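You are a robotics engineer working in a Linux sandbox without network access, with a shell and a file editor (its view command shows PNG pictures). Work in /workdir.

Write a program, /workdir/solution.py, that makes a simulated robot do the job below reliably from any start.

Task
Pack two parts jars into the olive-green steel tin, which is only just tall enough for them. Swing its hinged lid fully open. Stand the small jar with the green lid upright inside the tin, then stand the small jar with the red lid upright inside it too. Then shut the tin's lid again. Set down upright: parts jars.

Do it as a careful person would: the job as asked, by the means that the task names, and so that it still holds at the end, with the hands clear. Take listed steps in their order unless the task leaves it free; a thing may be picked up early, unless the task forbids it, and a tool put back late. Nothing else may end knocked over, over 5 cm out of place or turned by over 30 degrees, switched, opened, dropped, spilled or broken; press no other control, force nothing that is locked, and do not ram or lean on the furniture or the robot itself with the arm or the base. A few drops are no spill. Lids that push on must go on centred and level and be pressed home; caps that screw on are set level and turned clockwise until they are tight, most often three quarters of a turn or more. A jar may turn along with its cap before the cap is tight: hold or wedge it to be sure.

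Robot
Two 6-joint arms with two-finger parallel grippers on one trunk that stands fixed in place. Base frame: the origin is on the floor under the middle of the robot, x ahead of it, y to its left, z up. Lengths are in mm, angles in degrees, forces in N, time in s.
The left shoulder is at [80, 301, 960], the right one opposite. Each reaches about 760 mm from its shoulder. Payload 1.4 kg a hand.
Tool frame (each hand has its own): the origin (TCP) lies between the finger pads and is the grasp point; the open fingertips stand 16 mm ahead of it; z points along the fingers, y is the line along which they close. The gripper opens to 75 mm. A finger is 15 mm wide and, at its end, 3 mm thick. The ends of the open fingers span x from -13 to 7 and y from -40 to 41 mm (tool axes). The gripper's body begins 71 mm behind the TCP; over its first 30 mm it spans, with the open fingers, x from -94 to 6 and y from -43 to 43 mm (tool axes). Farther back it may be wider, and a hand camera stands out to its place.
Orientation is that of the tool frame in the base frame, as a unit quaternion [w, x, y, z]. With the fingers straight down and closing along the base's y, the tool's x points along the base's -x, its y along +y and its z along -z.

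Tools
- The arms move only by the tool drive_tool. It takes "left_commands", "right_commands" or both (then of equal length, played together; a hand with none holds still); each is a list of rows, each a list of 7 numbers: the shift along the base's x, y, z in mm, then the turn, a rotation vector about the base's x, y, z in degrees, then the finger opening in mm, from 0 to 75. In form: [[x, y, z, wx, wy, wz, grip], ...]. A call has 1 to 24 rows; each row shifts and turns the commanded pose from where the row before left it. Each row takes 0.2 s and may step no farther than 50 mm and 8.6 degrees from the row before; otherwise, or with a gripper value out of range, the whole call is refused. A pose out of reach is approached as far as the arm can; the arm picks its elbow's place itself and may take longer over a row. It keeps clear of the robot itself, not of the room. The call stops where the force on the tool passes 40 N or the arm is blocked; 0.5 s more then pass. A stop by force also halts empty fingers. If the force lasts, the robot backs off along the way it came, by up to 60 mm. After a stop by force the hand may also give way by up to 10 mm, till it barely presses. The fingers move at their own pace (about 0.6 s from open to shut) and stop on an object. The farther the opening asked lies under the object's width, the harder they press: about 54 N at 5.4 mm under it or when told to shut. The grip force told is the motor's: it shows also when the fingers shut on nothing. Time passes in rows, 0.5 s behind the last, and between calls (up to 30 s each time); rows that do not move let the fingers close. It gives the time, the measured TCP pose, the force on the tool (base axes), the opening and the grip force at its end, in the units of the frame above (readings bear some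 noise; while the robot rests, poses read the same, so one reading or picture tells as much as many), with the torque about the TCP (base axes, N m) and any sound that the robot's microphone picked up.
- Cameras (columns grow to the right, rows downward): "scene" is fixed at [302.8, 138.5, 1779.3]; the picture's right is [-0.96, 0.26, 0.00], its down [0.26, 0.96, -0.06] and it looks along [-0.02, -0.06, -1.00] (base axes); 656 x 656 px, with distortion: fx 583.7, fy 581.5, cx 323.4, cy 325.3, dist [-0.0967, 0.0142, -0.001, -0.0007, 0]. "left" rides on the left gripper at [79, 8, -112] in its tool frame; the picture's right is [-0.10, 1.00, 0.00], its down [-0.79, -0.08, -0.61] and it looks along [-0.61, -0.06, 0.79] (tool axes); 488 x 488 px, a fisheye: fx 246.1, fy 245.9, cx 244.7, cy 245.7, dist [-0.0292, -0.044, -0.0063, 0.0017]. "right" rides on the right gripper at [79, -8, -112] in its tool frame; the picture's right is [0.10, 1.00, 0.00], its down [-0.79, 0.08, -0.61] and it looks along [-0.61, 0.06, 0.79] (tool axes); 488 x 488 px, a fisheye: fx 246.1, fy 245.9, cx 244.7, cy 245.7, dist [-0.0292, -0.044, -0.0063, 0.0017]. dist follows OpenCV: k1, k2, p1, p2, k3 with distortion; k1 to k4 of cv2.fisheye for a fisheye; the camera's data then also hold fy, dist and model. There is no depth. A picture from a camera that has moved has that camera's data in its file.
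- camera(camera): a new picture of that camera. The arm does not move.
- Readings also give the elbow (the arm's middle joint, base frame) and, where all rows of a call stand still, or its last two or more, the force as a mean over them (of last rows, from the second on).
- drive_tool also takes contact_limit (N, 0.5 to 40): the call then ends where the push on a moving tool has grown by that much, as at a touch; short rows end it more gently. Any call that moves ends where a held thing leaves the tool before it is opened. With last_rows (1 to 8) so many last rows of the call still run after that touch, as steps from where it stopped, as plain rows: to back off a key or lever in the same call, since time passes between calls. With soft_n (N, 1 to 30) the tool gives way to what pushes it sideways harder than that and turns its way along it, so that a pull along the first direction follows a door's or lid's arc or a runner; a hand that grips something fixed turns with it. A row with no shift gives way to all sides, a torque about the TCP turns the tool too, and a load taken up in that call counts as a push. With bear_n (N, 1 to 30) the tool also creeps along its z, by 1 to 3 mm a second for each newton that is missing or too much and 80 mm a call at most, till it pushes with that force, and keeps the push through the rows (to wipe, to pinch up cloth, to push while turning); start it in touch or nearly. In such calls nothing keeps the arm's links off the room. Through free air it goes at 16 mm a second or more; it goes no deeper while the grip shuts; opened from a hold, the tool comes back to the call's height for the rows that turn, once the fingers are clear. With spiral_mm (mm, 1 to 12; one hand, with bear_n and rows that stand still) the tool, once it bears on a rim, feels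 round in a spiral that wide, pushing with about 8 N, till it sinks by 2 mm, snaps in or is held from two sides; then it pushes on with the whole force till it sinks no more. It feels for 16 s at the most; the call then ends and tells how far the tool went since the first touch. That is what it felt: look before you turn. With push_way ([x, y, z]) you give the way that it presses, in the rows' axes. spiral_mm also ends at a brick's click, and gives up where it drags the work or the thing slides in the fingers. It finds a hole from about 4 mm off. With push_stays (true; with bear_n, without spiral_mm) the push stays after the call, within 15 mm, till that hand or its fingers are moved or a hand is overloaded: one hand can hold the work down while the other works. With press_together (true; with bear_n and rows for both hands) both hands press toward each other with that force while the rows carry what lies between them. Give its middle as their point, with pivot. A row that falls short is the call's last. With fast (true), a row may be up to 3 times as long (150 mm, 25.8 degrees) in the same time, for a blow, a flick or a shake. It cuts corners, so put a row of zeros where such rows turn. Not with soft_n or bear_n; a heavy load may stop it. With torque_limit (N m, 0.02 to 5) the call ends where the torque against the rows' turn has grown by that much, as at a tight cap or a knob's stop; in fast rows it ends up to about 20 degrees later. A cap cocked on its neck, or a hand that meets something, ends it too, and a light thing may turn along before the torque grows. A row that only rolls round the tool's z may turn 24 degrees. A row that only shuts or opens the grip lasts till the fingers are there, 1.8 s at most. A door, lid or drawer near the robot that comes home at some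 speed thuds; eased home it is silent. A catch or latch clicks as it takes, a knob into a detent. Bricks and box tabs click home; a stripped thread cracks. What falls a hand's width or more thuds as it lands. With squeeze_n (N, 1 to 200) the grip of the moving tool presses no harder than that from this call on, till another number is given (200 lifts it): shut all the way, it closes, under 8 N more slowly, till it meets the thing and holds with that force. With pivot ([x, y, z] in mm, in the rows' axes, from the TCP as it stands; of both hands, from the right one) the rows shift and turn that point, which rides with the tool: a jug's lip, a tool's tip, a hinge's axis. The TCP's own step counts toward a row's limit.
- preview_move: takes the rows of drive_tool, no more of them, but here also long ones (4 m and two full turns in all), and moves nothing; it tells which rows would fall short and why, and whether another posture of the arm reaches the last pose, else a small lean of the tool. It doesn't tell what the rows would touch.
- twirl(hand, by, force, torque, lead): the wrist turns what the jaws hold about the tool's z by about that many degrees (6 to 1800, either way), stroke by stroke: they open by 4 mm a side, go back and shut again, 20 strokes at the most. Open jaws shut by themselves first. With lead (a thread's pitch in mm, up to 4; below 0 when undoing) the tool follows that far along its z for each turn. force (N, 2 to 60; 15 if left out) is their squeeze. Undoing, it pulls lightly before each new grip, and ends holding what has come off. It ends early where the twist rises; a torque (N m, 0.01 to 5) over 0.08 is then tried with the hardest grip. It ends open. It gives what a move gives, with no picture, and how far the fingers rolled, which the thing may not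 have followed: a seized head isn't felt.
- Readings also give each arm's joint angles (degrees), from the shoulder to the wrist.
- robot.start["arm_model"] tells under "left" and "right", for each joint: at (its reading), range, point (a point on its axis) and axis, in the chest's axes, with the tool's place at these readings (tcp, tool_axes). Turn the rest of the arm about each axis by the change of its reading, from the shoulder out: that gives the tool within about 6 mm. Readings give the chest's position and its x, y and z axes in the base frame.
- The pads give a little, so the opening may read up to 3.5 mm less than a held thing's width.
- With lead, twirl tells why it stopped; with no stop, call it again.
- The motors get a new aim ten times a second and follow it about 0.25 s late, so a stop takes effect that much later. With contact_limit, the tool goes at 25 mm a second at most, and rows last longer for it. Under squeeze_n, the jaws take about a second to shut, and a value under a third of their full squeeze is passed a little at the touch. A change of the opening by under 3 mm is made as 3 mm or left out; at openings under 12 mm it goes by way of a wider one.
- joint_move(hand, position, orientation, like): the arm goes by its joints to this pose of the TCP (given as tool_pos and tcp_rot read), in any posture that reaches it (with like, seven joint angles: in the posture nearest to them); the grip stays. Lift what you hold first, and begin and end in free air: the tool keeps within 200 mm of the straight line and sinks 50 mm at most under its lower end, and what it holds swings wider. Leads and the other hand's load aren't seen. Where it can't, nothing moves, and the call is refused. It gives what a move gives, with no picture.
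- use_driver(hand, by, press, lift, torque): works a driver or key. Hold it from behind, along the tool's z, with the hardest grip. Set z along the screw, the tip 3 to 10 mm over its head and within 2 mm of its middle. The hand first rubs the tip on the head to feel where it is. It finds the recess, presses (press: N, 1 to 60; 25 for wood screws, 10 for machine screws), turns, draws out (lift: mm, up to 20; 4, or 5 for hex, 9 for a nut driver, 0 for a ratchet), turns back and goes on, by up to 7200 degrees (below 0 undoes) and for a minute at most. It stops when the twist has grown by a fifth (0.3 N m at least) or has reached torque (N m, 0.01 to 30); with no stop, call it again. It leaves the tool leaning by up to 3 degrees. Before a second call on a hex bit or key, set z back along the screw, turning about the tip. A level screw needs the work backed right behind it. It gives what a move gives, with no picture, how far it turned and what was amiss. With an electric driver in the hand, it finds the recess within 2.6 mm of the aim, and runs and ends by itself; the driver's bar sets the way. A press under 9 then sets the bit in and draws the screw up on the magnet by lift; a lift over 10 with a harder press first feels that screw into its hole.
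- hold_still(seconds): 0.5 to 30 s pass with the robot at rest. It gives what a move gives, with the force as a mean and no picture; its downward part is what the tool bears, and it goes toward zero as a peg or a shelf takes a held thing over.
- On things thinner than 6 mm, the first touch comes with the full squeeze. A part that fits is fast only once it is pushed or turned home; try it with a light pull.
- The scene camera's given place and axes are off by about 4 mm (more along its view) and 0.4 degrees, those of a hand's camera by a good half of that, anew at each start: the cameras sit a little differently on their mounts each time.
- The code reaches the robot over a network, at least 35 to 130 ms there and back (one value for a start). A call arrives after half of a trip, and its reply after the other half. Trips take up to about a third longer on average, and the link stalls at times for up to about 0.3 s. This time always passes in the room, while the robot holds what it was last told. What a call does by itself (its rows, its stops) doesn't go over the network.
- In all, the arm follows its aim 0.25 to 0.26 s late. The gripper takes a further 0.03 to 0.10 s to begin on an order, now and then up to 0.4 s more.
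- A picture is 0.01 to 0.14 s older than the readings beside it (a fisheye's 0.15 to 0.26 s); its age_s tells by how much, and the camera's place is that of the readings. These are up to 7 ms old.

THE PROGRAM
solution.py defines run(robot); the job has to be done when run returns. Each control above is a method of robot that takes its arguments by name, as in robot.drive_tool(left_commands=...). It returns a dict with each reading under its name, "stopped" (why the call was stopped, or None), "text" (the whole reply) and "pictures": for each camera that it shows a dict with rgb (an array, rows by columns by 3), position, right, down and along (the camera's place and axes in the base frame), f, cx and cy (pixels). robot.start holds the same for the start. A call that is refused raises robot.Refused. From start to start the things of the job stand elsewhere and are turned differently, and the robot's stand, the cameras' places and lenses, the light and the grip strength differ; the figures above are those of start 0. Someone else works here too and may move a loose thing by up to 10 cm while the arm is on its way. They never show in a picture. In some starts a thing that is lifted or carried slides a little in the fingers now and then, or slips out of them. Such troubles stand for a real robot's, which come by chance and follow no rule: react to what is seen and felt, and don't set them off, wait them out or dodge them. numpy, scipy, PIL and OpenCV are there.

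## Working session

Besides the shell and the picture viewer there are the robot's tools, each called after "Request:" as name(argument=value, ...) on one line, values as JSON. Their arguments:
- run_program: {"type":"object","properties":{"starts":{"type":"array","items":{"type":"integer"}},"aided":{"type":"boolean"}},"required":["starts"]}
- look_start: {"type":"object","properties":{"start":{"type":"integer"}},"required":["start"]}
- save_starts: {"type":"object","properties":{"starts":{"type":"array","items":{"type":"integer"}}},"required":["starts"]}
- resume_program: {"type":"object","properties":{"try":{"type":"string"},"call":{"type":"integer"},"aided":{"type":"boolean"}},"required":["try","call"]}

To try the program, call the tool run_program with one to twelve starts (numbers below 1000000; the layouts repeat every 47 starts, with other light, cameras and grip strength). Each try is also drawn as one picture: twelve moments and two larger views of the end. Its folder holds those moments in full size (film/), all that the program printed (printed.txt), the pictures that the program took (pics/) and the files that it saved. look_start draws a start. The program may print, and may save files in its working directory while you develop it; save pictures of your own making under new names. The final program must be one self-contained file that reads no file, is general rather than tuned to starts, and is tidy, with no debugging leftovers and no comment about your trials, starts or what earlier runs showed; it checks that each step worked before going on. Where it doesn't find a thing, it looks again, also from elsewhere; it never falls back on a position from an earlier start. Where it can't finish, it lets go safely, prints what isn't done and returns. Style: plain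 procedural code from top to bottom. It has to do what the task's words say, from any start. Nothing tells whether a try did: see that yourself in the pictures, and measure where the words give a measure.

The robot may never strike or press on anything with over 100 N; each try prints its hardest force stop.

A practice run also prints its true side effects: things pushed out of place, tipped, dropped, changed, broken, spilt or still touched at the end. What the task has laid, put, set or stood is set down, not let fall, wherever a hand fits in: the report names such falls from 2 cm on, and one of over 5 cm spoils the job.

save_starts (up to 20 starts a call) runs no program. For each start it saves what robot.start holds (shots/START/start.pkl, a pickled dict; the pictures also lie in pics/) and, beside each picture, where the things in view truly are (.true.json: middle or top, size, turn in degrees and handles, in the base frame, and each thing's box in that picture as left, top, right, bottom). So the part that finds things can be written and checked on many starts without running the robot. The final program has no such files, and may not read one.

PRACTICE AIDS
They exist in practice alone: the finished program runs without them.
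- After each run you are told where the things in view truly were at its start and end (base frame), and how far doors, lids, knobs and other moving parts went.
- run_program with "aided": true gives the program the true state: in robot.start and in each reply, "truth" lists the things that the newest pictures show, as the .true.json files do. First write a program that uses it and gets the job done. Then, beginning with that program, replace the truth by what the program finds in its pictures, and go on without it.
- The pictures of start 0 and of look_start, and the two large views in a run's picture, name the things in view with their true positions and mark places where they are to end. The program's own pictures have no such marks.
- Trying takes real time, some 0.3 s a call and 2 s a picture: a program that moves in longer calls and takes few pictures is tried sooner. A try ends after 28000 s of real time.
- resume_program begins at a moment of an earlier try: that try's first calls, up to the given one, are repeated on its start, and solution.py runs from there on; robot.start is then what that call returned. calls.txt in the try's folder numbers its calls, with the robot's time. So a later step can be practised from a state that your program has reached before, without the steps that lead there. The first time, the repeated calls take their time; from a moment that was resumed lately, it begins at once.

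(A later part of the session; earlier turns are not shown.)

```bash
cd /workdir && sed -n 520,1060p solution.py
```

```text
    scores = (inside - around - 2 * spread) / (inside + 0.1) * (ring_mean(seen, 0, 18) > 0.5)
    glare = np.clip((ring_mean(from_above(view, view["light"], BENCH + JAR_HEIGHT - 2), 0, 18) - 500) / 150, 0, 1)
    best = (1.4, None)
    for place, score in peaks_of(scores * (1 + 0.4 * glare), 3, 40):
        jar, _, matched, shown = fit_outline(view, colour, cap_outline, make_pose([*place, BENCH + JAR_HEIGHT]), 0.0,
                                             slack_of(view)[:5] + [0, 0], (5, 3, 3))
        if shown > 0.6 and score + matched > best[0]:
            best = (score + matched, make_pose([*jar[:2, 3], BENCH + JAR_HEIGHT]))
    return best[1]


def find_lying_jar(view, colour):
    """The pose of the jar with this lid where it has fallen on its side, or None."""
    strength = from_above(view, view[colour + " share"] * view["seen"], BENCH + 1.7 * JAR_RADIUS)
    slack = slack_of(view)[:5] + [20, 0]
    best = (1.77, None)
    for place, _ in peaks_of(ring_mean(strength, 0, 12) - ring_mean(strength, 29, 35), 5, 40):
        for yaw in range(0, 360, 45):
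            jar = lying_jar(place - 24 * turn_about(UP, yaw)[:2, 0], yaw)
            jar = search_bench(view, colour, cap_outline, jar, 15, (-15, 0, 15))[1]
            jar, _, matched, shown = fit_outline(view, colour, jar_outline, jar, 0.0, slack, (6, 4, 3, 3))
            if matched > 0.77 and shown > 0.8:
                matched += fit_outline(view, "white", body_outline, jar, 0.0, [1.0] * 7, (3,))[2]
                if matched > best[0]:
                    best = (matched, lying_jar(middle_of(jar)[:2], np.degrees(np.arctan2(jar[1, 2], jar[0, 2]))))
    return best[1]


def find_jar(view, colour):
    jar = find_standing_jar(view, colour)
    return find_lying_jar(view, colour) if jar is None and colour != "blue" else jar


def locate_jar(view, colour, jar, span, slack=(15, 15, 10, 2, 2, 8), axes=np.eye(3), outline=jar_outline,
               least_match=0.66):
    """A jar's pose as a hand's camera shows it near the expected one, or None."""
    guesses = [jar]
    for height in (0, -8, 8):
        guesses.append(search_bench(view, colour, cap_outline, shifted(jar, height * UP), span, (0,))[1])
    fits = [fit_outline(view, colour, outline, guess, 0.0, [*slack, 0], axes=axes) for guess in guesses]
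    pose, _, matched, seen = max(fits, key=lambda fit: fit[2] - 0.002 * length((fit[0] - jar)[:3, 3]))
    return pose if matched > least_match and seen > 0.4 else None

# ---------------------------------------------------------------- planning
# A world is a dict: "tin" (its pose), "angle" (of its lid), "jars" (colour: pose, of those not in a hand),
# "packed" (the colours that have been stood in the tin) and "bare" (places on the bench free of clutter).

FINGERS_DOWN = np.diag([-1.0, 1.0, -1.0])
JOINT_LIMITS = np.array([125.0, 88.0, 175.0, 88.0, 88.0, 118.0])
LEAST_ELBOW = 39.0          # stretched farther than this, the soft arm sways
CHEST = (make_pose([49, 0, 876]), np.array([119.0, 432.0, 22.0]), False)
COLUMNS = {hand: [(make_pose(ARM_BASE[side]), np.array([70.0, 0.0, 40.0 if side == hand else 270.0]), True)
                  for side in HANDS] for hand in HANDS}   # a hand keeps from its arm's foot and the other, parked arm
CLUTTER_TOP = 822.0
BAR_IN_HAND = np.array([-2.0, 0.0, 5.0])
JAR_IN_HAND = np.array([-4.0, 0.0, 0.0])
GRIP_DEPTH = 9.0            # a jar is held this far under its top, so that the pads lie on its body
BAR_OPENING = 24.0
JAR_OPENING = 74.0
NARROW_OPENING = 58.0
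RELEASE_OPENING = 55.0
JAR_SQUEEZE = 36.0
HOVER = 45.0
LIFT = 25.0
OVER_RIM = 80.0
NO_WAY = 9.0                # the cost of a later step for which no way has been found
FAILED_POSES = {hand: [] for hand in HANDS}   # poses at which a step has failed are shunned from then on


def tool_pose(hand, joints):
    swing, shoulder, bend, wrist, side, roll = np.moveaxis(np.asarray(joints, float), -1, 0)
    base = turn_about(UP, swing)
    upper, fore, link = (base @ turn_about([0, 1, 0], a) for a in (shoulder, shoulder + bend, shoulder + bend + wrist))
    rot = link @ turn_about([-1, 0, 0], side) @ turn_about(UP, roll)
    place = base @ [20.0, 0, 0] + upper @ [0, 0, 264.0] + fore @ [-60.0, 0, 245.0] + link @ [0, 0, 74.0]
    return make_pose(ARM_BASE[hand] + place + rot @ [44.0, 0, 166.3], rot)


def joint_room(hand, poses):
    """How far poses lie inside what the arm can do, in degrees."""
    joints = solve_arm(hand, poses)[0] - JOINT_ERROR[hand]
    return np.minimum((JOINT_LIMITS - np.abs(joints)).min(-1), joints[..., 2] - LEAST_ELBOW)


def obstacles_in(world, without=None, hollow=False, handle=True):
    """Boxes and cylinders as (pose, half sizes, round)."""
    tin = world["tin"]
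    body, lid = tin_boxes(tin, world["angle"])
    things = [CHEST, (*lid, False)]
    if hollow:
        things += [(body[0] @ make_pose([s * 74, 0, 0]), np.array([1.0, 55, 31]), False) for s in (-1, 1)]
        things += [(body[0] @ make_pose([0, s * 54, 0]), np.array([75, 1.0, 31]), False) for s in (-1, 1)]
    else:
        things.append((*body, False))
    hinge = lid_frame(tin, world["angle"])
    if handle:
        things.append((hinge @ make_pose(BAR - [0, 0, 9]), np.array([BAR_HALF + 3, 3, 12]), False))
    else:
        things += [(hinge @ make_pose(BAR + [s * BAR_HALF, 0, -12]), np.array([3.0, 3, 8]), True) for s in (-1, 1)]
    for colour, jar in world["jars"].items():
        if colour != without:
            things.append((jar @ make_pose([0, 0, -JAR_HEIGHT / 2]), np.array([JAR_RADIUS, 0, JAR_HEIGHT / 2]), True))
    return things


def gaps(centres, radii, obstacles):
    """The least gap between each set of balls and the obstacles."""
    flat = centres.reshape(-1, 3).astype(np.float32).T.copy()
    least = np.full(flat.shape[1], 999.0, np.float32)
    for pose, half, is_round in obstacles:
        x, y, z = np.abs(pose[:3, :3].T.astype(np.float32) @ (flat - pose[:3, 3:].astype(np.float32)))
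        x, y = (np.hypot(x, y) - half[0], y * 0 - 999) if is_round else (x - half[0], y - half[1])
        z = z - half[2]
        outside = np.sqrt(np.maximum(x, 0) ** 2 + np.maximum(y, 0) ** 2 + np.maximum(z, 0) ** 2)
        least = np.minimum(least, outside + np.minimum(np.maximum(np.maximum(x, y), z), 0))
    return (least.reshape(centres.shape[:-1]) - radii).min(-1)


def gap_to_columns(hand, centres, radii):
    """The least gap between the arms' columns and this hand, whose body's balls are given."""
    return gaps(centres[..., :-ARM_BALLS, :], radii[:-ARM_BALLS], COLUMNS[hand])


def jar_balls(jar):
    """Balls that fill a jar."""
    ring = [(15 * np.cos(a), 15 * np.sin(a), z) for a in np.radians(range(0, 360, 45)) for z in (-7, -29, -51)]
    return apply(jar, ring), np.full(len(ring), 9.0)


def shortfall(value, good, least):
    """No cost above the good value, a cost of 1 at the least value allowed, and forbidden below it."""
    return np.where(value < least, np.inf, (np.maximum(good - value, 0) / (good - least)) ** 2)


def pose_cost(hand, poses, opening, obstacles, good_gap, least_gap, least_room):
    """What speaks against each pose: joints near their ends, narrow gaps, parts down in the clutter, past failures."""
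    cost = shortfall(joint_room(hand, poses), 16.0, least_room)
    for failed in FAILED_POSES[hand]:
        cost += 0.6 * np.maximum(1 - turn_between(poses, failed) / 30, 0) * (length((poses - failed)[..., :3, 3]) < 40)
    possible = np.isfinite(cost)
    if possible.any():
        centres, radii = body_balls(hand, poses[possible], opening)
        from_tips = length(centres[0] - poses[possible][0, :3, 3])
        radii = radii + 0.035 * np.minimum(from_tips, 250.0)
        heights = centres[..., 2] - radii
        cost[possible] += shortfall(gaps(centres, radii, obstacles), good_gap, least_gap)
        cost[possible] += shortfall(gap_to_columns(hand, centres, radii), 32.0, 8.0)
        cost[possible] += shortfall(heights.min(-1) - BENCH, 8.0, 2.0)
        cost[possible] += 0.7 * shortfall(heights[:, from_tips > 65].min(-1), CLUTTER_TOP, BENCH + 4)
    return cost


def backed_off(poses, distance):
    return shifted(poses, -distance * poses[..., :3, 2])


def turn_between(poses, other):
    """Angles between orientations, in degrees."""
    return np.degrees(np.arccos(np.clip(((poses[..., :3, :3] * other[:3, :3]).sum((-1, -2)) - 1) / 2, -1, 1)))


def handle_poses(tin, angle, flip, leans, tilts):
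    """Pinches across the handle's bar: leaning about the bar, and tilted along it."""
    leaning = tin[:3, :3] @ turn_about([-1, 0, 0], leans) @ turn_about(UP, flip)
    rot = leaning @ turn_about([0, -1, 0], tilts) @ FINGERS_DOWN
    return make_pose(bar_place(tin, angle) - rot @ BAR_IN_HAND, rot)


def tin_between(tin, end_tin, share):
    rot = turn(share * turn_vector(end_tin[:3, :3] @ tin[:3, :3].T)) @ tin[:3, :3]
    return make_pose(tin[:3, 3] + share * (end_tin - tin)[:3, 3], rot)


def plan_lead(world, end_tin, end_angle, hands=HANDS, near=None, least_room=5.0):
    """The best way to lead the handle till tin and lid stand as asked: cost, hand, and the tool's poses.

    The round bar can roll between the pads, so the tool need not turn as far as the lid does.
    """
    leans, tilts = np.meshgrid(np.arange(-50, 91, 5.0), np.arange(-30, 61, 5.0), indexing="ij")
    extent = abs(end_angle - world["angle"]) + turn_between(end_tin, world["tin"])
    extent += length((end_tin - world["tin"])[:3, 3]) / 2
    shares = np.linspace(0, 1, max(2, int(extent / 10 + 1.5)))
    angles = world["angle"] + shares * (end_angle - world["angle"])
    moves = [(a, b) for a in range(-3, 4) for b in (-1, 0, 1)]
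    best = (np.inf, None, None)
    for hand in hands:
        for flip in (0.0, 180.0):
            sources, total = [], None
            for index, (share, angle) in enumerate(zip(shares, angles)):
                tin = tin_between(world["tin"], end_tin, share)
                poses = handle_poses(tin, angle, flip, leans, tilts)
                obstacles = obstacles_in({**world, "tin": tin, "angle": angle}, handle=False)
                if index == 0:
                    total = np.zeros(leans.shape) if near is None else (turn_between(poses, near) / 20) ** 2
                    total[total > 9] = np.inf
                else:
                    padded = np.pad(total, 3, constant_values=np.inf)
                    rolled = angle - angles[index - 1]
                    options = np.array([padded[3 - a:3 - a + len(total), 3 - b:3 - b + total.shape[1]]
                                        + 0.0004 * (5 * a - 0.5 * rolled) ** 2 + 0.015 * b * b for a, b in moves])
                    total = options.min(0)
                    sources.append(options.argmin(0))
                total[np.abs(leans - angle) > 95] = np.inf
                live = np.isfinite(total)
                if not live.any():
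                    break
                total[live] += 3 / len(angles) * pose_cost(hand, poses[live], 6.0, obstacles, 6.0, 1.5, least_room)
                total += (tilts / 45) ** 2 / len(angles)
                if index in (0, len(angles) - 1):
                    total += 0.5 * ((leans - angle + 10) / 70) ** 2
                    for distance, least_gap in ((0.0, 0.5), (14.0, 0.5), (30.0, 2.0)):
                        live = np.isfinite(total)
                        total[live] += 0.5 * pose_cost(hand, backed_off(poses[live], distance), BAR_OPENING,
                                                       obstacles, 6.0, least_gap, least_room - 1)
            if total.min() < best[0]:
                cells = [np.unravel_index(total.argmin(), total.shape)]
                for source in sources[::-1]:
                    cells.append(tuple(np.subtract(cells[-1], moves[source[cells[-1]]])))
                cells.reverse()
                fine = np.linspace(0, 1, 2 * len(shares) - 1)
                chosen = (angles, [leans[cell] for cell in cells], [tilts[cell] for cell in cells])
                way = [np.interp(fine, shares, values) for values in chosen]
                poses = [handle_poses(tin_between(world["tin"], end_tin, share), angle, flip, lean, tilt)
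                         for share, angle, lean, tilt in zip(fine, *way)]
                best = (total.min(), hand, np.array(poses))
    return best


def holds_at(tilts, depth, ahead):
    """Tool poses in a jar's frame, with the pads along its sides and its axis this far ahead of their middle."""
    rot = turn_about([0, -1, 0], tilts) @ FINGERS_DOWN
    return make_pose([0, 0, -depth] - rot @ (JAR_IN_HAND + [0, 0, ahead]), rot)


GRIP_TILTS = np.arange(-45, 66, 5.0)
STANDING_HOLDS = holds_at(GRIP_TILTS, GRIP_DEPTH, 0.0)
LYING_HOLDS = np.concatenate([holds_at(np.arange(-135, 136, 5.0), GRIP_DEPTH, 0.0),
                              holds_at(np.arange(-150, 151, 10.0), JAR_HEIGHT / 2, 6.0)])
SPINS = make_pose(np.zeros(3), turn_about(UP, np.arange(-180, 180, 10.0)))


def summed_cost(hand, stages, obstacles, good_gap, least_gap, least_room):
    """The cost of passing through several (poses, opening), worked out only where it is still possible."""
    total = np.zeros(stages[0][0].shape[:-2])
    for poses, _ in stages:
        total[joint_room(hand, poses) < least_room] = np.inf
    for poses, opening in stages:
        live = np.isfinite(total)
        total[live] += pose_cost(hand, poses[live], opening, obstacles, good_gap, least_gap, least_room)
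    return total * 2 / len(stages)


def pick_manner(world, colour):
    """How wide the fingers open for a jar, how high it is lifted, and the good and the least gap around the hand."""
    jar = world["jars"][colour]
    if is_inside(world, jar):
        return NARROW_OPENING, OVER_RIM, 9.0, 0.0
    return (JAR_OPENING, LIFT, 14.0, 2.0) if is_upright(jar) else (NARROW_OPENING, LIFT, 12.0, 0.0)


def hides_jar(world, jar, grips):
    """Whether the tin would hide a side of the jar from the camera of a hand that is nearing each grip."""
    eyes = apply(backed_off(grips, 32.0), [HAND_CAMERA])
    sides = middle_of(jar) + np.array([[-28.0], [28.0]]) * grips[..., None, :3, 1]
    hits = [ray_meets_box(eyes, sides, *box) for box in tin_boxes(world["tin"], world["angle"])]
    return np.any([hit & (at < 1) for hit, at in hits], (0, -1)) & (not is_inside(world, jar))


def pick_cost(world, colour, hand, grips, least_room):
    opening, lift, good_gap, least_gap = pick_manner(world, colour)
    stages = [(backed_off(grips, d), opening) for d in (0.0, HOVER / 2, HOVER)]
    stages.append((shifted(grips, lift * UP), 2 * JAR_RADIUS))
    obstacles = obstacles_in(world, without=colour, hollow=lift == OVER_RIM)
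    cost = summed_cost(hand, stages, obstacles, good_gap, least_gap, least_room)
    return cost + 0.9 * hides_jar(world, world["jars"][colour], grips)


def place_cost(world, colour, hand, grips, least_room):
    stages = [(shifted(grips, height * UP), RELEASE_OPENING) for height in (0.0, OVER_RIM, OVER_RIM / 3)]
    return summed_cost(hand, stages, obstacles_in(world, without=colour, hollow=True), 9.0, 0.0, least_room)


def is_inside(world, jar):
    middle = into(world["tin"], middle_of(jar))
    return abs(middle[0]) < TIN_HALF[0] - 10 and abs(middle[1]) < TIN_HALF[1] - 10


def is_upright(jar):
    return jar[2, 2] > 0.9


def stands_in_tin(world, jar):
    return is_upright(jar) and is_inside(world, jar)


def slots_in(world, colour, sides=(-1, 1)):
    """Free poses for a jar in the tin, toward the given ends of it, and what speaks against each."""
    others = [into(world["tin"], middle_of(jar))
              for name, jar in world["jars"].items() if name != colour and is_inside(world, jar)]
    across = (20, 26, 32, 38, 44) if others else (26, 32, 38, 44)
    slots = np.array([(side * x, y, 2.0 + JAR_HEIGHT) for side in sides for x in across for y in range(-24, 25, 8)])
    gap = (TIN_HALF[:2] - 2.0 - JAR_RADIUS - np.abs(slots[:, :2])).min(1)
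    for other in others:
        gap = np.minimum(gap, length((slots - other)[:, :2]) - 2 * JAR_RADIUS)
    cost = shortfall(gap, 15.0, 5.0) + (0.0 if others else ((44 - np.abs(slots[:, 0])) / 18) ** 2)
    return world["tin"] @ make_pose(slots[np.isfinite(cost)]), cost[np.isfinite(cost)]


def spots_on_bench(world, colour, places, lying_yaws=None):
    """The same on the bench, near places that are known to be bare: standing, or lying at the given yaws."""
    offsets = np.array([(0, 0), (18, 0), (-18, 0), (0, 18), (0, -18)])
    middles = [place + offset for place in places for offset in offsets]
    spots = make_pose([(*middle, BENCH + JAR_HEIGHT) for middle in middles])
    if lying_yaws is not None:
        spots = np.array([lying_jar(middle, yaw) for yaw in lying_yaws for middle in middles])
    cost = shortfall(gaps(*jar_balls(spots), obstacles_in(world, without=colour)), 40.0, 12.0)
    cost += np.resize(offsets.any(1) * 0.2, len(spots))
    return spots[np.isfinite(cost)], cost[np.isfinite(cost)]


def plan_transfer(world, colour, slots, slot_costs, least_room=5.0):
    """The best way to stand a jar at one of the slots: cost, hand, the grip, the slot, and the grip there."""
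    best = (np.inf, None, None, None, None)
    jar = world["jars"][colour]
    holds = STANDING_HOLDS if is_upright(jar) else LYING_HOLDS
    grips = jar @ SPINS @ holds[:, None]
    awkward = (GRIP_TILTS[:, None] - 15) / 60 if is_upright(jar) else 2 * grips[..., 2, 1]
    for hand in HANDS:
        picks = pick_cost(world, colour, hand, grips, least_room) + awkward ** 2
        for hold in np.argsort(picks.min(1)):
            if picks[hold].min() >= best[0] or not len(slots):
                break
            releases = slots[:, None] @ SPINS @ holds[hold]
            costs = place_cost(world, colour, hand, releases, least_room) + slot_costs[:, None] + picks[hold].min()
            if costs.min() < best[0]:
                slot, spin = np.unravel_index(costs.argmin(), costs.shape)
                best = (costs.min(), hand, grips[hold, picks[hold].argmin()], slots[slot], releases[slot, spin])
    return best


def with_tin(world, tin):
    """The world with the tin, and what is in it, moved to this pose."""
    change = tin @ np.linalg.inv(world["tin"])
    jars = {colour: change @ jar if is_inside(world, jar) else jar for colour, jar in world["jars"].items()}
    return {**world, "tin": tin, "jars": jars}


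def with_jar(world, colour, jar):
    return {**world, "jars": {**world["jars"], colour: jar}}


def loose_jars(world):
    return [colour for colour in ("green", "red") if colour not in world["packed"]]


def plan_packing(world, least_room=5.0):
    """The cost of packing all loose jars into the open tin, and the transfer of the first of them."""
    world = world if world["angle"] > 85 else {**world, "angle": LID_OPEN - 0.5}
    colour, *later = loose_jars(world)
    best = (np.inf, None)
    for sides in ([(-1,), (1,)] if later else [(-1, 1)]):
        transfer = plan_transfer(world, colour, *slots_in(world, colour, sides), least_room)
        cost = transfer[0]
        if later and cost < best[0]:
            after = with_jar(world, colour, transfer[3])
            cost += min(plan_transfer(after, later[0], *slots_in(after, later[0]), least_room)[0], NO_WAY)
        if cost < best[0]:
            best = (cost, transfer)
    return best


def plan_relay(world, colour):
    """The cost and the transfer of a jar to a spot on the bench from which it can be packed, or where it stands."""
    best = (np.inf, None)
    for place in world["bare"]:
        transfer = plan_transfer(world, colour, *spots_on_bench(world, colour, [place]), 2.5)
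        if transfer[0] < best[0]:
            later = plan_packing(with_jar(world, colour, transfer[3]))[0]
            later = later if is_upright(world["jars"][colour]) else min(later, NO_WAY) / 3
            best = min(best, (transfer[0] + later, transfer), key=lambda plan: plan[0])
    return best


def plan_turning(world, colour):
    """The same for a fallen jar that first has to be laid elsewhere, so that it can be stood up from there."""
    best = (np.inf, None)
    for place in world["bare"]:
        for yaw in range(0, 360, 45):
            transfer = plan_transfer(world, colour, *spots_on_bench(world, colour, [place], [yaw]), 2.5)
            if transfer[0] + 2.0 < best[0]:
                later = plan_relay(with_jar(world, colour, transfer[3]), colour)[0]
                best = min(best, (transfer[0] + later, transfer), key=lambda plan: plan[0])
    return best


def plan_release(world, hand, carried, slots, slot_costs, near=None):
    """The tool's pose at which to stand a carried jar at one of the slots, close to the near pose, or None.

    Where the arm cannot hold the jar quite upright, it may lean by what the jar settles by itself.
    """
    foot = make_pose([0, 0, -JAR_HEIGHT])
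    spins = make_pose(np.zeros(3), turn_about(UP, np.arange(-180, 180, 5.0)))
    best = (np.inf, None)
    for lean in [(0, 0), (4, 0), (-4, 0), (0, 4), (0, -4), (3, 3), (3, -3), (-3, 3), (-3, -3)]:
        penalty = 0.6 * any(lean)
        if len(slots) == 0 or best[0] < 2.0:
            break
        leaning = foot @ make_pose(1.5 * any(lean) * UP, turn([*lean, 0])) @ np.linalg.inv(foot)
        poses = slots[:, None] @ leaning @ spins @ np.linalg.inv(carried)
        costs = np.tile(slot_costs[:, None] + penalty, len(spins))
        if near is not None:
            costs += (turn_between(poses, near) / 30) ** 2 + (length((poses - near)[..., :2, 3]) / 25) ** 2
        live = costs < best[0]
        costs[live] += place_cost(world, None, hand, poses[live], least_room=2.5)
        if costs.min() < best[0]:
            best = (costs.min(), poses[np.unravel_index(costs.argmin(), costs.shape)])
    return best[1]


def job_cost(world, limit=np.inf):
    """What speaks against doing the whole job with the tin about where it stands. Opening drags it a little."""
    total = 0.0
    for drag, yaw in ((0, 0), (9, 4), (9, -4)):
        near = with_tin(world, world["tin"] @ make_pose([0, drag, 0], turn_about(UP, yaw)))
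        cost = plan_lead(near, near["tin"], LID_OPEN)[0]
        cost += plan_packing(near)[0] if cost < limit else np.inf
        if not drag and cost >= limit:
            return np.inf
        total += min(cost, NO_WAY) / 3 if drag else cost / 3
    return total


def plan_tin_place(world):
    """Where the shut tin should stand so that everything is within reach; it is left alone if that will do."""
    best = (job_cost(world), world["tin"])
    shifts = [(0.0, 0.0)] + [(d * np.cos(a), d * np.sin(a)) for d in (20, 40) for a in np.radians(range(0, 360, 45))]
    places = [(1.2 + 0.5 * (np.hypot(x, y) / 40) ** 2 + 0.6 * (yaw / 40) ** 2,
               make_pose(world["tin"][:3, 3] + [x, y, 0], turn_about(UP, yaw) @ world["tin"][:3, :3]))
              for x, y in shifts for yaw in range(-90, 91, 15) if x or y or yaw]
    standing = [jar for jar in world["jars"].values() if not is_inside(world, jar)]
    for cost, tin in sorted(places, key=lambda place: place[0]):
        if cost + 1.2 > best[0]:
            break
        swept = [(*tin_boxes(tin_between(world["tin"], tin, share), 0.0)[0], False) for share in (0.3, 0.6, 1.0)]
        now = [(*tin_boxes(world["tin"], 0.0)[0], False)]
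        if any(gaps(*jar_balls(jar), swept) < min(10.0, gaps(*jar_balls(jar), now)) for jar in standing):
            continue
        cost += job_cost(with_tin(world, tin), best[0] - cost)
        if cost < best[0]:
            cost += 0.5 * plan_lead(world, tin, 0.0)[0]
            best = min(best, (cost, tin), key=lambda place: place[0])
    return best[1]


# ---------------------------------------------------------------- moving
# The rig is a dict: the robot, its latest reading, and for each hand the commanded pose ("aim"),
# the commanded opening, the trim that makes up for the sag of its joints, the doubt about JOINT_ERROR,
# and its load: None, or a jar's colour and its pose in the tool frame.

JOINT_LAG = np.array([0.2, 0.7, 0.35, 0.2, 0.2, 0.2])


def read_pose(rig, hand):
    w, x, y, z = rig["reading"][hand + "_tcp_rot"]
    return make_pose(rig["reading"][hand + "_tool_pos"], Rotation.from_quat([x, y, z, w]).as_matrix())


def make_rig(robot):
    for hand in HANDS:
        JOINT_ERROR[hand], FAILED_POSES[hand] = np.zeros(6), []
    rig = {"robot": robot, "reading": robot.start}
    rig["aim"] = {hand: read_pose(rig, hand) for hand in HANDS}
    rig["opening"] = {hand: JAR_OPENING for hand in HANDS}
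    rig["load"] = {hand: None for hand in HANDS}
    rig["trim"] = {hand: np.zeros(6) for hand in HANDS}
    rig["doubt"] = {hand: np.diag(np.array([1.0, 1.5, 1.5, 2.0, 2.0, 3.5]) ** 2) for hand in HANDS}
    return rig


def joints_of(rig, hand):
    return solve_arm(hand, read_pose(rig, hand))[0] + JOINT_ERROR[hand]


def pose_of(rig, hand):
    return tool_pose(hand, joints_of(rig, hand))


def width_of(rig, hand):
    return rig["reading"][hand + "_width"]


def is_holding(rig, hand):
    """Whether the hand still has its jar. A jar that has slipped out is forgotten."""
    if rig["opening"][hand] > 0.0 or width_of(rig, hand) < 36.0:
        rig["load"][hand] = None
    return rig["load"][hand] is not None


def nearest_joints(hand, poses):
    """Joint angles for poses; a pose that is out of reach is approached as far as the arm can."""
    joints = solve_arm(hand, poses, LEAST_ELBOW - 17.0)[0] - JOINT_ERROR[hand]
    return np.clip(joints, 1.5 - JOINT_LIMITS, JOINT_LIMITS - 1.5) + JOINT_ERROR[hand]


def subdivide(hand, path, step):
    """A path of joint angles cut into pieces of about this many mm, which get shorter toward both ends."""
    fine = np.vstack([path[:1]] + [np.linspace(start, end, 9)[1:] for start, end in zip(path[:-1], path[1:])])
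    shifts, turns = steps_of(tool_pose(hand, fine))
    swings = np.abs(np.diff(fine[:, :3], axis=0) * [1, 1, 0.6]).max(1)
    sizes = np.maximum.reduce([length(shifts) / step, length(turns) / min(step / 2, 6.0), swings / (step / 7)])
    progress = np.append(0, np.cumsum(sizes + 1e-6))
    speeds = np.convolve(np.ones(int(np.ceil(progress[-1]))), np.ones(3 if progress[-1] > 0.5 else 1))
    marks = np.append(0, np.cumsum(speeds)) / speeds.sum() * progress[-1]
    return np.stack([np.interp(marks, progress, angles) for angles in fine.T], 1)


def take_up_aim(rig, hand):
    """After a move that fell short the commanded pose is not known, so the tool's present pose is commanded."""
    reading = rig["reading"]
    rig["aim"][hand], rig["trim"][hand] = read_pose(rig, hand), np.zeros(6)
    with contextlib.suppress(rig["robot"].Refused):
        reply = rig["robot"].joint_move(hand=hand, position=reading[hand + "_tool_pos"],
                                        orientation=reading[hand + "_tcp_rot"], like=reading[hand + "_joint angles"])
        rig["reading"] = {**reply, "stopped": reading["stopped"]}


def send_rows(rig, hand, rows, **options):
    """Play rows on one hand. False where the robot stopped short."""
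    for first in range(0, len(rows), 24):
        commands = [[*map(float, row), float(rig["opening"][hand])] for row in rows[first:first + 24]]
        try:
            rig["reading"] = rig["robot"].drive_tool(**{hand + "_commands": commands}, **options)
            short = rig["reading"]["stopped"] or "out of reach" in rig["reading"]["text"]
        except rig["robot"].Refused:
            short = True
        if short:
            take_up_aim(rig, hand)
            return False
    return True
```

```bash
cd /workdir && sed -n 1060,1609p solution.py
```

```text
def come_to_rest(rig, hand):
    for _ in range(4):
        before = read_pose(rig, hand)
        send_rows(rig, hand, np.zeros((1, 6)))
        if length((read_pose(rig, hand) - before)[:3, 3]) < 1.0:
            break


def drive(rig, hand, path, step=12.0):
    """Move through a list of joint angles, leading each joint by what its friction holds back."""
    path = subdivide(hand, np.vstack([joints_of(rig, hand), *path]), step)
    lead = JOINT_LAG * np.tanh(np.diff(path, axis=0) / 0.15) + rig["trim"][hand]
    aims = tool_pose(hand, np.clip(path[1:] - JOINT_ERROR[hand] + lead, -JOINT_LIMITS, JOINT_LIMITS))
    shifts, turns = steps_of(np.concatenate([[rig["aim"][hand]], aims]))
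    parts = np.ceil(np.maximum(length(shifts) / 48, length(turns) / 8.2) + 1e-9)
    rows = np.repeat(np.hstack([shifts, turns]) / parts[:, None], parts.astype(int), axis=0)
    rig["aim"][hand] = aims[-1]
    return send_rows(rig, hand, np.vstack([rows, np.zeros(6)]))


def move(rig, hand, poses, step=12.0):
    return drive(rig, hand, nearest_joints(hand, np.array(poses)), step)


def rise(rig, hand, height):
    pose = pose_of(rig, hand)
    return move(rig, hand, [shifted(pose, h * UP) for h in np.linspace(0, height, 5)[1:]])


def back_away(rig, hand, distance):
    pose = pose_of(rig, hand)
    return move(rig, hand, [backed_off(pose, d) for d in np.linspace(0, distance, 5)[1:]])


def settle(rig, hand, pose, tolerance=1.5):
    """Move to a pose and work off the miss that the soft joints leave."""
    goal = nearest_joints(hand, pose)
    for _ in range(4):
        if not drive(rig, hand, [goal]):
            return False
        if length((pose_of(rig, hand) - tool_pose(hand, goal))[:3, 3]) > 4.0:
            come_to_rest(rig, hand)
        miss = length((pose_of(rig, hand) - tool_pose(hand, goal))[:3, 3])
        if miss < tolerance or miss > 15:
            break
        rig["trim"][hand] = np.clip(rig["trim"][hand] + 0.5 * (goal - joints_of(rig, hand)), -2.0, 2.0)
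    if miss >= 5.0:
        take_up_aim(rig, hand)
    return miss < 5.0


def set_fingers(rig, hand, opening, squeeze=200):
    rig["opening"][hand] = opening
    send_rows(rig, hand, np.zeros((3, 6)), squeeze_n=squeeze)
    return width_of(rig, hand)


def clearance_at(hand, joints, opening, obstacles, carried):
    """For each set of joint angles: the room to the known things, and the height over the clutter on the bench."""
    poses = tool_pose(hand, joints)
    centres, radii = body_balls(hand, poses, opening)
    room = gap_to_columns(hand, centres, radii) - 6.0
    if carried is not None:
        jar_centres, jar_radii = jar_balls(poses @ carried)
        centres, radii = np.concatenate([centres, jar_centres], -2), np.concatenate([radii, jar_radii])
    lowest = (centres[..., 2] - radii).min(-1)
    return np.minimum.reduce([room, gaps(centres, radii, obstacles), lowest - BENCH]), lowest - CLUTTER_TOP


def plan_travel(hand, start, goal, opening, obstacles, carried):
    """A clear way between two sets of joint angles, on which an upright jar stays so, or None.

    Three via points are bred over some rounds.
    """
    random = np.random.default_rng(0)
    level = carried is not None and all(is_upright(tool_pose(hand, end) @ carried) for end in (start, goal))
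    jar_axis = carried[:3, 2] if level else np.zeros(3)
    for spread in (1.0, 1.6, 2.2):
        mean = np.array([[0.05, 0, 0, 50], [0.5, 0, 0, 70], [0.95, 0, 0, 50]]) * [1, 1, 1, spread]
        scatter = np.tile([0.1, 35, 35, 45], (3, 1)) * spread
        kept = np.array([mean, mean * [1, 0, 0, 0]])
        for _ in range(int(4 * spread)):
            genes = np.concatenate([kept, random.normal(mean, scatter, (30, 3, 4))])
            vias = tool_pose(hand, start + genes[..., :1].clip(0, 1) * (goal - start))
            upright = turn(np.degrees(np.cross(vias[..., :3, :3] @ jar_axis, UP))) @ vias[..., :3, :3]
            vias = nearest_joints(hand, make_pose(vias[..., :3, 3] + genes[..., 1:], upright))
            paths = np.concatenate([np.tile(start, (len(vias), 1, 1)), vias, np.tile(goal, (len(vias), 1, 1))], 1)
            steps = np.diff(paths, axis=1)
            samples = paths[:, :-1, None] + steps[:, :, None] * np.arange(0.0625, 1, 0.125)[:, None]
            room, headroom = clearance_at(hand, samples, opening, obstacles, carried)
            badness = 0.12 + np.maximum(1 - room / 40, 0) ** 2 + 30 * np.maximum(1 - room / 14, 0) ** 2
            badness += 0.5 * np.clip(1 - headroom / 25, 0, 1.5) ** 2
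            badness += 4.0 * ((tool_pose(hand, samples)[..., :2, :3] @ jar_axis) ** 2).sum(-1)
            order = np.argsort((badness.mean(-1) * length(steps * [7, 7, 5, 4, 3, 1.5])).sum(-1))
            kept = genes[order[:6]]
            mean, scatter = kept.mean(0), 0.6 * kept.std(0) + 0.4 * scatter
            if room[order[0]].min() > 30 and headroom[order[0]].min() > 15:
                break
        path = paths[order[0]]
        room = clearance_at(hand, subdivide(hand, path, 8.0), opening, obstacles, carried)[0]
        if room.min() > min(room[0] - 3, room[-1] - 3, 8.0):
            return path
    return None


def travel(rig, world, hand, goal):
    """Go to joint angles by a clear way."""
    carried = rig["load"][hand][1] if is_holding(rig, hand) else None
    opening = max(width_of(rig, hand), rig["opening"][hand])
    path = plan_travel(hand, joints_of(rig, hand), goal, opening, obstacles_in(world), carried)
    if path is None:
        return False
    arrived = drive(rig, hand, path[1:], 30.0)
    return arrived or not rig["reading"]["stopped"] and np.abs(joints_of(rig, hand) - goal).max() < 5


def look(rig, camera):
    """A new view, in which the arms are masked. It holds the same view without the mask as "bare"."""
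    if camera in HANDS:
        come_to_rest(rig, camera)
    picture = rig["robot"].camera(camera=camera)["pictures"][camera]
    correction = pose_of(rig, camera) @ np.linalg.inv(read_pose(rig, camera)) if camera in HANDS else np.eye(4)
    view = bare = {**make_view(picture, correction), "from hand": camera in HANDS}
    for hand in HANDS:
        view = masked(view, *body_balls(hand, pose_of(rig, hand), width_of(rig, hand)))
    return {**view, "bare": bare}


def calibrate(rig, hand, seen, known):
    """Learn the joints' errors from a thing whose pose is known and which this hand's camera has just seen.

    Returns the correction that this brings to all that the camera has seen from here.
    """
    before = np.linalg.inv(pose_of(rig, hand))
    trials = tool_pose(hand, joints_of(rig, hand) + np.vstack([np.zeros(6), np.eye(6)])) @ before @ seen
    misses = np.hstack([(trials - known)[:, :3, 3], turn_vector(trials[:, :3, :3] @ known[:3, :3].T)])
    effect, doubt = (misses[1:] - misses[0]).T, rig["doubt"][hand] + 0.3 ** 2 * np.eye(6)
    noise = np.diag(np.array([12, 12, 3, 1.2, 1.2, 1.2]) ** 2)
    gain = doubt @ effect.T @ np.linalg.inv(effect @ doubt @ effect.T + noise)
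    JOINT_ERROR[hand] = np.clip(JOINT_ERROR[hand] - gain @ misses[0], -7.0, 7.0)
    rig["doubt"][hand] = doubt - gain @ effect @ doubt
    return pose_of(rig, hand) @ before


# ---------------------------------------------------------------- looking the bench over

PARK_SWINGS = (35.0, 65.0, 10.0, -15.0, 90.0)
SEARCH_POSTURES = ((-25.0, 25.0), (-55.0, 10.0), (-10.0, 5.0), (10.0, 30.0))


def folded(hand, outward, tilt=10.0):
    """Joint angles with the arm drawn in, swung outward by this much, and the fingers tilted forward."""
    return np.array([outward if hand == "left" else -outward, -5.0, 100.0, 85.0 - tilt, 0.0, 0.0])


def parks_for(rig, hand):
    """Parking postures, sorted by how much of the bench they hide from the scene camera."""
    eye = np.array(rig["robot"].start["pictures"]["scene"]["position"], float)
    ways = unit(np.array([(x, y, BENCH + 50) for x in range(200, 751, 50) for y in range(-400, 341, 50)]) - eye)
    hidden = []
    for order, swing in enumerate(PARK_SWINGS):
        centres, radii = body_balls(hand, tool_pose(hand, folded(hand, swing)), JAR_OPENING)
        misses = length(np.cross(ways[:, None], centres - eye)) - radii
        hidden.append((misses.min(1) < 10).sum() + order)
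    return [folded(hand, PARK_SWINGS[index]) for index in np.argsort(hidden)]


def park(rig, world, hand, joints):
    """Take up a posture, with a load kept level; where no clear way is found, rise first."""
    if is_holding(rig, hand):
        now = joints_of(rig, hand)
        joints = np.array([*joints[:3], min(now[1:4].sum() - joints[1:3].sum(), 85.0), *now[4:]])
    if np.abs(joints_of(rig, hand) - joints).max() < 6 or travel(rig, world, hand, joints):
        return True
    return rise(rig, hand, 50.0) and travel(rig, world, hand, joints)


def swing_arms_aside(rig, world):
    for hand in HANDS:
        if joints_of(rig, hand)[0] * np.sign(ARM_BASE[hand][1]) < PARK_SWINGS[0] - 8:
            park(rig, world, hand, folded(hand, PARK_SWINGS[0]))


def views_of_bench(rig, world):
    """Views from ever more places: from the scene camera past the parked arms, then from the hands."""
    for choice in (0, 1):
        for hand in HANDS:
            park(rig, world, hand, parks_for(rig, hand)[choice])
        yield look(rig, "scene")
    for swing, tilt in SEARCH_POSTURES:
        for hand in HANDS:
            swing_arms_aside(rig, world)
            if not is_holding(rig, hand) and park(rig, world, hand, folded(hand, swing, tilt)):
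                yield look(rig, hand)


def survey(rig, world):
    """Find tin and jars anew. Returns what could not be found."""
    tin, jars = None, {}
    for view in views_of_bench(rig, world):
        held = [rig["load"][hand][0] for hand in HANDS if is_holding(rig, hand)]
        likely = (0.0, LID_OPEN) if world["angle"] < 50 else (LID_OPEN, 0.0)
        ajar = (20.0, 50.0, 80.0) if view["from hand"] else (80.0,)
        tin = tin or find_tin(view, likely, world["tin"] if world["bare"] else None) or find_tin(view, ajar)
        for colour in ("green", "red", "blue"):
            hidden = colour in world["packed"] and (view["from hand"] or world["angle"] < 50)
            jar = None if colour in jars or colour in held or hidden else find_jar(view, colour)
            if jar is not None:
                jars[colour] = jar
        missing = [f"the {colour} jar" for colour in loose_jars(world) if colour not in jars and colour not in held]
        missing += [] if tin else ["the tin"]
        if not missing:
            break
    if tin:
        # A jar that turns up in the tin has fallen in. It counts as packed only after a try to stand it there properly.
        expected = [colour for colour, jar in world["jars"].items() if stands_in_tin(world, jar)]
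        remembered = with_tin(world, tin[0])["jars"]
        world["tin"] = tin[0]
        world["angle"] = (world["angle"] + tin[1]) / 2 if abs(tin[1] - world["angle"]) < 6 else tin[1]
        world["jars"] = {**{colour: remembered[colour] for colour in world["packed"]}, **jars}
        world["packed"] = [colour for colour, jar in world["jars"].items()
                           if colour in expected and stands_in_tin(world, jar)]
        outside = [middle_of(jar) for colour, jar in jars.items() if colour != "blue" and not is_inside(world, jar)]
        for place in [tin[0][:3, 3], *outside]:
            if all(length(place[:2] - other) > 40 for other in world["bare"]):
                world["bare"].append(place[:2])
    swing_arms_aside(rig, world)
    return missing


def sight_tin(rig, world, hand, view, learn=False, angle_slack=2.0):
    """Bring the world into line with the tin as this hand's camera shows it. False if it is not there.

    A first sight (learn) also shows the errors of the arm. One that is far off may as well mean that
    the tin has been moved, so it is believed only after the scene camera has looked again.
    """
    angles = [world["angle"] + d for d in (0, -8, -16, 8) if abs(d) <= angle_slack]
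    found = locate_tin(view, world["tin"], angles, angle_slack, either_way=learn and world["angle"] < 3)
    if found is None:
        return False
    tin, angle = found
    if turn_between(tin, world["tin"]) > 90:
        world["tin"] = world["tin"] @ HALF_TURN
        return False
    if learn:
        far_off = length((tin - world["tin"])[:3, 3]) > 26 or turn_between(tin, world["tin"]) > 9
        world["in doubt"] = far_off and not world["in doubt"]
        if world["in doubt"]:
            return False
        tin = calibrate(rig, hand, tin, world["tin"]) @ tin
        for colour, jar in world["jars"].items():
            world["jars"][colour] = jar if is_inside(world, jar) else shifted(jar, (tin - world["tin"])[:3, 3])
    world.update(with_tin(world, tin), angle=angle)
    return True


# ---------------------------------------------------------------- the lid

def pinch_handle(rig, world, hand, way, step, end_angle):
    """Find the handle with the hand's camera and pinch its bar. Returns the way as planned anew, or None."""
    rig["opening"][hand] = BAR_OPENING + 16
    if not travel(rig, world, hand, nearest_joints(hand, backed_off(way[0], 60))):
        return None
    for distance in (60, 28):
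        if distance < 60:
            rig["opening"][hand] = BAR_OPENING
            settle(rig, hand, backed_off(way[0], distance))
        expected = bar_place(world["tin"], world["angle"])
        angle_slack = 4.0 if world["angle"] > 3 else 1.0
        if not sight_tin(rig, world, hand, look(rig, hand), distance == 60, angle_slack):
            back_away(rig, hand, 65 - distance)
            return None
        better = plan_lead(world, world["tin"] @ step, end_angle, (hand,), way[0], 2.5)[2] if distance == 60 else None
        way = shifted(way, bar_place(world["tin"], world["angle"]) - expected) if better is None else better

    arrived = settle(rig, hand, backed_off(way[0], 14), 2.5) and settle(rig, hand, way[0])
    held = arrived and 3.0 < set_fingers(rig, hand, 0.0, 12 if abs(end_angle - world["angle"]) > 3 else 20) < 9.0
    if not held:
        set_fingers(rig, hand, BAR_OPENING)
        back_away(rig, hand, 55)
    return way if held else None


def lead_handle(rig, world, end_tin, end_angle):
    """Pinch the handle's bar, lead it till tin and lid stand as asked, and let go. False if it was not touched."""
    _, hand, way = plan_lead(world, end_tin, end_angle)
    if hand is None:
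        _, hand, way = plan_lead(world, end_tin, end_angle, least_room=2.5)
    step = np.linalg.inv(world["tin"]) @ end_tin
    if hand is None:
        return False
    first, way = way[0], pinch_handle(rig, world, hand, way, step, end_angle)
    if way is None:
        FAILED_POSES[hand].append(first)
        return False

    led = move(rig, hand, way[:-2], 9.0)
    ending = way[-2:]
    if led and end_angle == LID_OPEN:
        # Led past its stop, the lid would tip the light tin and spring back; so the rest of the way is measured.
        world["angle"] += (end_angle - world["angle"]) * (len(way) - 3) / (len(way) - 1)
        if sight_tin(rig, world, hand, look(rig, hand), angle_slack=8.0):
            rest = bar_place(world["tin"], LID_OPEN + 1.0) - bar_place(world["tin"], world["angle"])
            ending = [make_pose(pose_of(rig, hand)[:3, 3] + rest, way[-1][:3, :3])]
    led = led and move(rig, hand, ending, 2.5)
    if led and end_angle == 0.0:
        settle(rig, hand, ending[-1], 3.0)
    world.update(with_tin(world, world["tin"] @ step), angle=end_angle)
    set_fingers(rig, hand, BAR_OPENING)
    back_away(rig, hand, 55)
    view = look(rig, hand)
    if not sight_tin(rig, world, hand, view, angle_slack=3.0 if end_angle < 3 else 8.0):
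        world["angle"] = LID_OPEN / 2
    return True


# ---------------------------------------------------------------- the jars

def grip_jar(rig, hand):
    """Close the fingers, slowly and lightly at first so as not to jolt the parts in the jar. True if it is held."""
    for opening, squeeze in ((NARROW_OPENING, 200), (0.0, 4), (0.0, 18), (0.0, JAR_SQUEEZE)):
        set_fingers(rig, hand, opening, squeeze)
    return 38.0 < width_of(rig, hand) < 50.0


def take_jar(rig, world, colour, hand, grip):
    """Find a jar with the hand's camera, grip it, and lift it clear."""
    rig["opening"][hand], lift = pick_manner(world, colour)[:2]
    if not travel(rig, world, hand, nearest_joints(hand, backed_off(grip, 65))):
        return False
    for distance in (65, 32):
        if distance < 65:
            move(rig, hand, [backed_off(grip, 60), backed_off(grip, distance)])
            settle(rig, hand, backed_off(grip, distance))
        known = world["jars"][colour]
        jar = locate_jar(look(rig, hand), colour, known, 45 if distance == 65 else 12)
        if jar is None and distance < 65 and is_inside(world, known):
            break   # from this near, the tin's wall may hide it
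        off = np.inf if jar is None else length((jar - known)[:3, 3])
        found = off < (70 if distance == 65 else 12)
        if found:
            yaw = turn_vector(jar[:3, :3] @ known[:3, :3].T)[2]
            world["jars"][colour] = jar = make_pose(jar[:3, 3], turn_about(UP, yaw) @ known[:3, :3])
            grip = jar @ np.linalg.inv(known) @ grip
        if not found or off > 28 and np.isinf(pick_cost(world, colour, hand, grip[None], 2.5)):
            back_away(rig, hand, 70 - distance)
            return False

    arrived = settle(rig, hand, backed_off(grip, 15), 2.5) and settle(rig, hand, grip)
    held = arrived and grip_jar(rig, hand)
    if not held:
        set_fingers(rig, hand, pick_manner(world, colour)[0])
        back_away(rig, hand, 65)
        return False
    rig["load"][hand] = (colour, np.linalg.inv(pose_of(rig, hand)) @ world["jars"].pop(colour))
    rise(rig, hand, lift)
    return is_holding(rig, hand)


def sight_load(rig, hand):
    """See how the jar sits in the fingers. Returns the view, in which the jar is masked."""
    view, tool = look(rig, hand), pose_of(rig, hand)
    colour, carried = rig["load"][hand]
    jar = locate_jar(view["bare"], colour, tool @ carried, 6, (8, 3, 8, 3, 8, 3), tool[:3, :3], least_match=0.56)
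    if jar is not None:
        rig["load"][hand] = (colour, np.linalg.inv(tool) @ jar)
    return masked(view, *jar_balls(tool @ rig["load"][hand][1]))


def feel_for_floor(rig, hand, release, doubt):
    """Sink toward a pose whose height is in doubt by so much, till the tool lags. False if it is held up too high."""
    for height in np.arange(doubt - 13.0, -doubt, -8.0):
        move(rig, hand, [shifted(release, height * UP)], 5.0)
        above = (pose_of(rig, hand) - release)[2, 3]
        if above > height + 3.5:
            break
    return above < doubt


def clings(rig, hand, colour, carried):
    """Whether the hand's camera shows a jar that has been let go still at the fingers."""
    view, held = look(rig, hand)["bare"], pose_of(rig, hand) @ carried
    jar = locate_jar(view, colour, shifted(held, -8.0 * UP), 8, (10, 10, 10, 4, 4, 0), outline=cap_outline)
    return jar is not None and length((jar - held)[:3, 3]) < 14.0 and (jar - held)[2, 3] > -6.0


def let_go(rig, hand):
    """Open the fingers and rise a little. A jar that comes up with a finger is wiped off on the floor."""
    colour, carried = rig["load"][hand]
    here = pose_of(rig, hand)
    drive(rig, hand, [joints_of(rig, hand)])
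    set_fingers(rig, hand, RELEASE_OPENING)
    for depth in (9.0, 12.0, 16.0):
        rise(rig, hand, here[2, 3] + 20.0 - pose_of(rig, hand)[2, 3])
        if not clings(rig, hand, colour, carried):
            break
        move(rig, hand, [here, shifted(here, -depth * UP)], 5.0)


def set_jar_down(rig, world, hand, release, height, doubt):
    """Lower the carried jar from this height till it stands, let go, and rise. False if something is in its way."""
    colour, carried = rig["load"][hand]
    stages = [shifted(release, h * UP) for h in (height, height / 2, doubt + 6.0)]
    lowered = all(settle(rig, hand, stage, 2.5) and is_holding(rig, hand) for stage in stages)
    lowered = lowered and feel_for_floor(rig, hand, release, doubt) and is_holding(rig, hand)
    here = pose_of(rig, hand)
    if lowered:
        let_go(rig, hand)
        world["jars"][colour] = here @ carried
    heights = np.linspace(pose_of(rig, hand)[2, 3], release[2, 3] + height, 6)[1:]
    move(rig, hand, [shifted(here, (z - here[2, 3]) * UP) for z in heights])
    return lowered


def confirm_packed(rig, world, hand, colour):
    """Count the jar as packed if the hand's camera shows it upright on the tin's floor."""
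    jar = locate_jar(look(rig, hand), colour, world["jars"][colour], 12, (10, 10, 8, 4, 4, 0), outline=cap_outline)
    if jar is None or abs(into(world["tin"], jar[:3, 3])[2] - 2 - JAR_HEIGHT) > 8 or not stands_in_tin(world, jar):
        return False
    world["jars"][colour] = jar
    world["packed"].append(colour)
    return True


def stand_in_tin(rig, world, hand, release):
    """Stand the carried jar in the tin, at or near this pose of the tool, and see that it stands there."""
    colour, carried = rig["load"][hand]
    sides = (-1, 1) if world["packed"] else (np.sign(into(world["tin"], (release @ carried)[:3, 3])[0]),)
    for attempt in range(4):
        arrived = travel(rig, world, hand, nearest_joints(hand, shifted(release, OVER_RIM * UP)))
        if not arrived or not is_holding(rig, hand):
            return False
        if not sight_tin(rig, world, hand, sight_load(rig, hand), learn=attempt == 0, angle_slack=4.0):
            return False
        release = plan_release(world, hand, rig["load"][hand][1], *slots_in(world, colour, sides), release)
        if release is None:
            return False
        here = pose_of(rig, hand)
        in_place = length((release - here)[:2, 3]) < 14 and turn_between(release, here) < 11
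        if in_place and set_jar_down(rig, world, hand, release, OVER_RIM, 8.0):
            return confirm_packed(rig, world, hand, colour)
    return False


def put_on_bench(rig, world, hand, near=None):
    """Put the carried jar on a bare spot, at or near this pose of the tool; upright, if its hold allows."""
    sight_load(rig, hand)
    colour, carried = rig["load"][hand]
    for lying_yaws in (None, range(0, 360, 15)):
        release = plan_release(world, hand, carried, *spots_on_bench(world, colour, world["bare"], lying_yaws), near)
        if release is not None:
            arrived = travel(rig, world, hand, nearest_joints(hand, shifted(release, 55 * UP)))
            if arrived and is_holding(rig, hand) and set_jar_down(rig, world, hand, release, 55.0, 18.0):
                return True
            FAILED_POSES[hand].append(release)
            break
    return False


def rise_from_lost_jar(rig, world, hand, colour):
    """A jar that has slipped out lies somewhere under the hand, which therefore leaves straight upward."""
    if colour not in world["jars"] and not is_holding(rig, hand):
        rise(rig, hand, max(BENCH + 150 - pose_of(rig, hand)[2, 3], 0))


def pack_next_jar(rig, world):
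    """Take the next jar into the tin, or to a spot from which that can be done. False if there is no way."""
    colour = loose_jars(world)[0]
    transfer, stand = plan_packing(world)[1] or plan_packing(world, 2.5)[1], stand_in_tin
    if transfer is None and not stands_in_tin(world, world["jars"][colour]):
        transfer, stand = plan_relay(world, colour)[1], put_on_bench
    if transfer is None and not is_upright(world["jars"][colour]):
        transfer = plan_turning(world, colour)[1]
    if transfer is None:
        return False
    _, hand, grip, _, release = transfer
    if not take_jar(rig, world, colour, hand, grip):
        FAILED_POSES[hand].append(grip)
    elif not stand(rig, world, hand, release):
        FAILED_POSES[hand].append(release)
    rise_from_lost_jar(rig, world, hand, colour)
    return True


def deal_with_load(rig, world, hand, patient):
    """A jar is still in the hand: try the tin again where it now stands, or else put the jar down."""
    colour, carried = rig["load"][hand]
    release = None
    if patient and world["angle"] > 85 and colour == loose_jars(world)[0]:
        release = plan_release(world, hand, carried, *slots_in(world, colour))
    if release is None:
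        put_on_bench(rig, world, hand)
    else:
        stand_in_tin(rig, world, hand, release)
    rise_from_lost_jar(rig, world, hand, colour)


# ---------------------------------------------------------------- the job

def give_up(rig, world, reason):
    """Put down what is still held, draw the arms back, and say what is left to do."""
    for hand in HANDS * 3:
        if is_holding(rig, hand):
            put_on_bench(rig, world, hand)
    swing_arms_aside(rig, world)
    left = [f"the {colour} jar does not stand in the tin" for colour in loose_jars(world)]
    left += ["the lid is not shut"] if world["angle"] > 3.0 else []
    print(f"Not done, as {reason}: " + ", ".join(left or ["the tin is not back in its place"]) + ".")


def run(robot):
    """Look the bench over, take the one step that what is seen calls for, and repeat till the job is seen done."""
    rig = make_rig(robot)
    world = {"tin": make_pose([0, 0, -1000.0]), "angle": 0.0, "jars": {}, "packed": [], "bare": [], "in doubt": False}
    home = last_tin = None
    touched = False
    swings = carries = stuck = 0
    slack = 1.0
    for _ in range(30):
        missing = survey(rig, world)
        loaded = [hand for hand in HANDS if is_holding(rig, hand)]
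        if missing and not loaded:
            return give_up(rig, world, " and ".join(missing) + " could not be found")
        home = world["tin"] if home is None else home if touched else world["tin"] @ np.linalg.inv(last_tin) @ home
        last_tin, touched = world["tin"], False
        carries = carries + 1 if loaded else 0
        if loaded:
            deal_with_load(rig, world, loaded[0], carries < 3 and not missing)
        elif any(colour not in world["jars"] for colour in loose_jars(world)):
            continue    # it has slipped out since the last picture
        elif loose_jars(world) and world["angle"] < LID_OPEN - 3.5 - 3 * max(swings - 1, 0):
            place = plan_tin_place(world) if world["angle"] < 5 else world["tin"]
            touched = lead_handle(rig, world, place, LID_OPEN if place is world["tin"] else 0.0)
            swings = swings + touched if world["angle"] > 80 else 0
        elif loose_jars(world):
            stuck = 0 if pack_next_jar(rig, world) else stuck + 1
            if stuck > 2:
                return give_up(rig, world, f"no hand can take the {loose_jars(world)[0]} jar into the tin")
            if stuck == 2 and plan_tin_place({**world, "angle": 0.0}) is not world["tin"]:
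                touched = lead_handle(rig, world, world["tin"], -1.0)
        elif world["angle"] > 3.0:
            touched = lead_handle(rig, world, world["tin"], -1.0)
        elif length((world["tin"] - home)[:2, 3]) > 22 * slack or turn_between(world["tin"], home) > 12 * slack:
            touched = lead_handle(rig, world, home, 0.0)
            slack = min(slack + 0.25, 2.0)
        else:
            print("Done: both jars stand in the tin and its lid is shut.")
            return
    give_up(rig, world, "too many steps have failed")
```

```bash
cd /workdir && md5sum solution.py
```

```text
20c013898bf496da09ddf76885657bbc  solution.py
```

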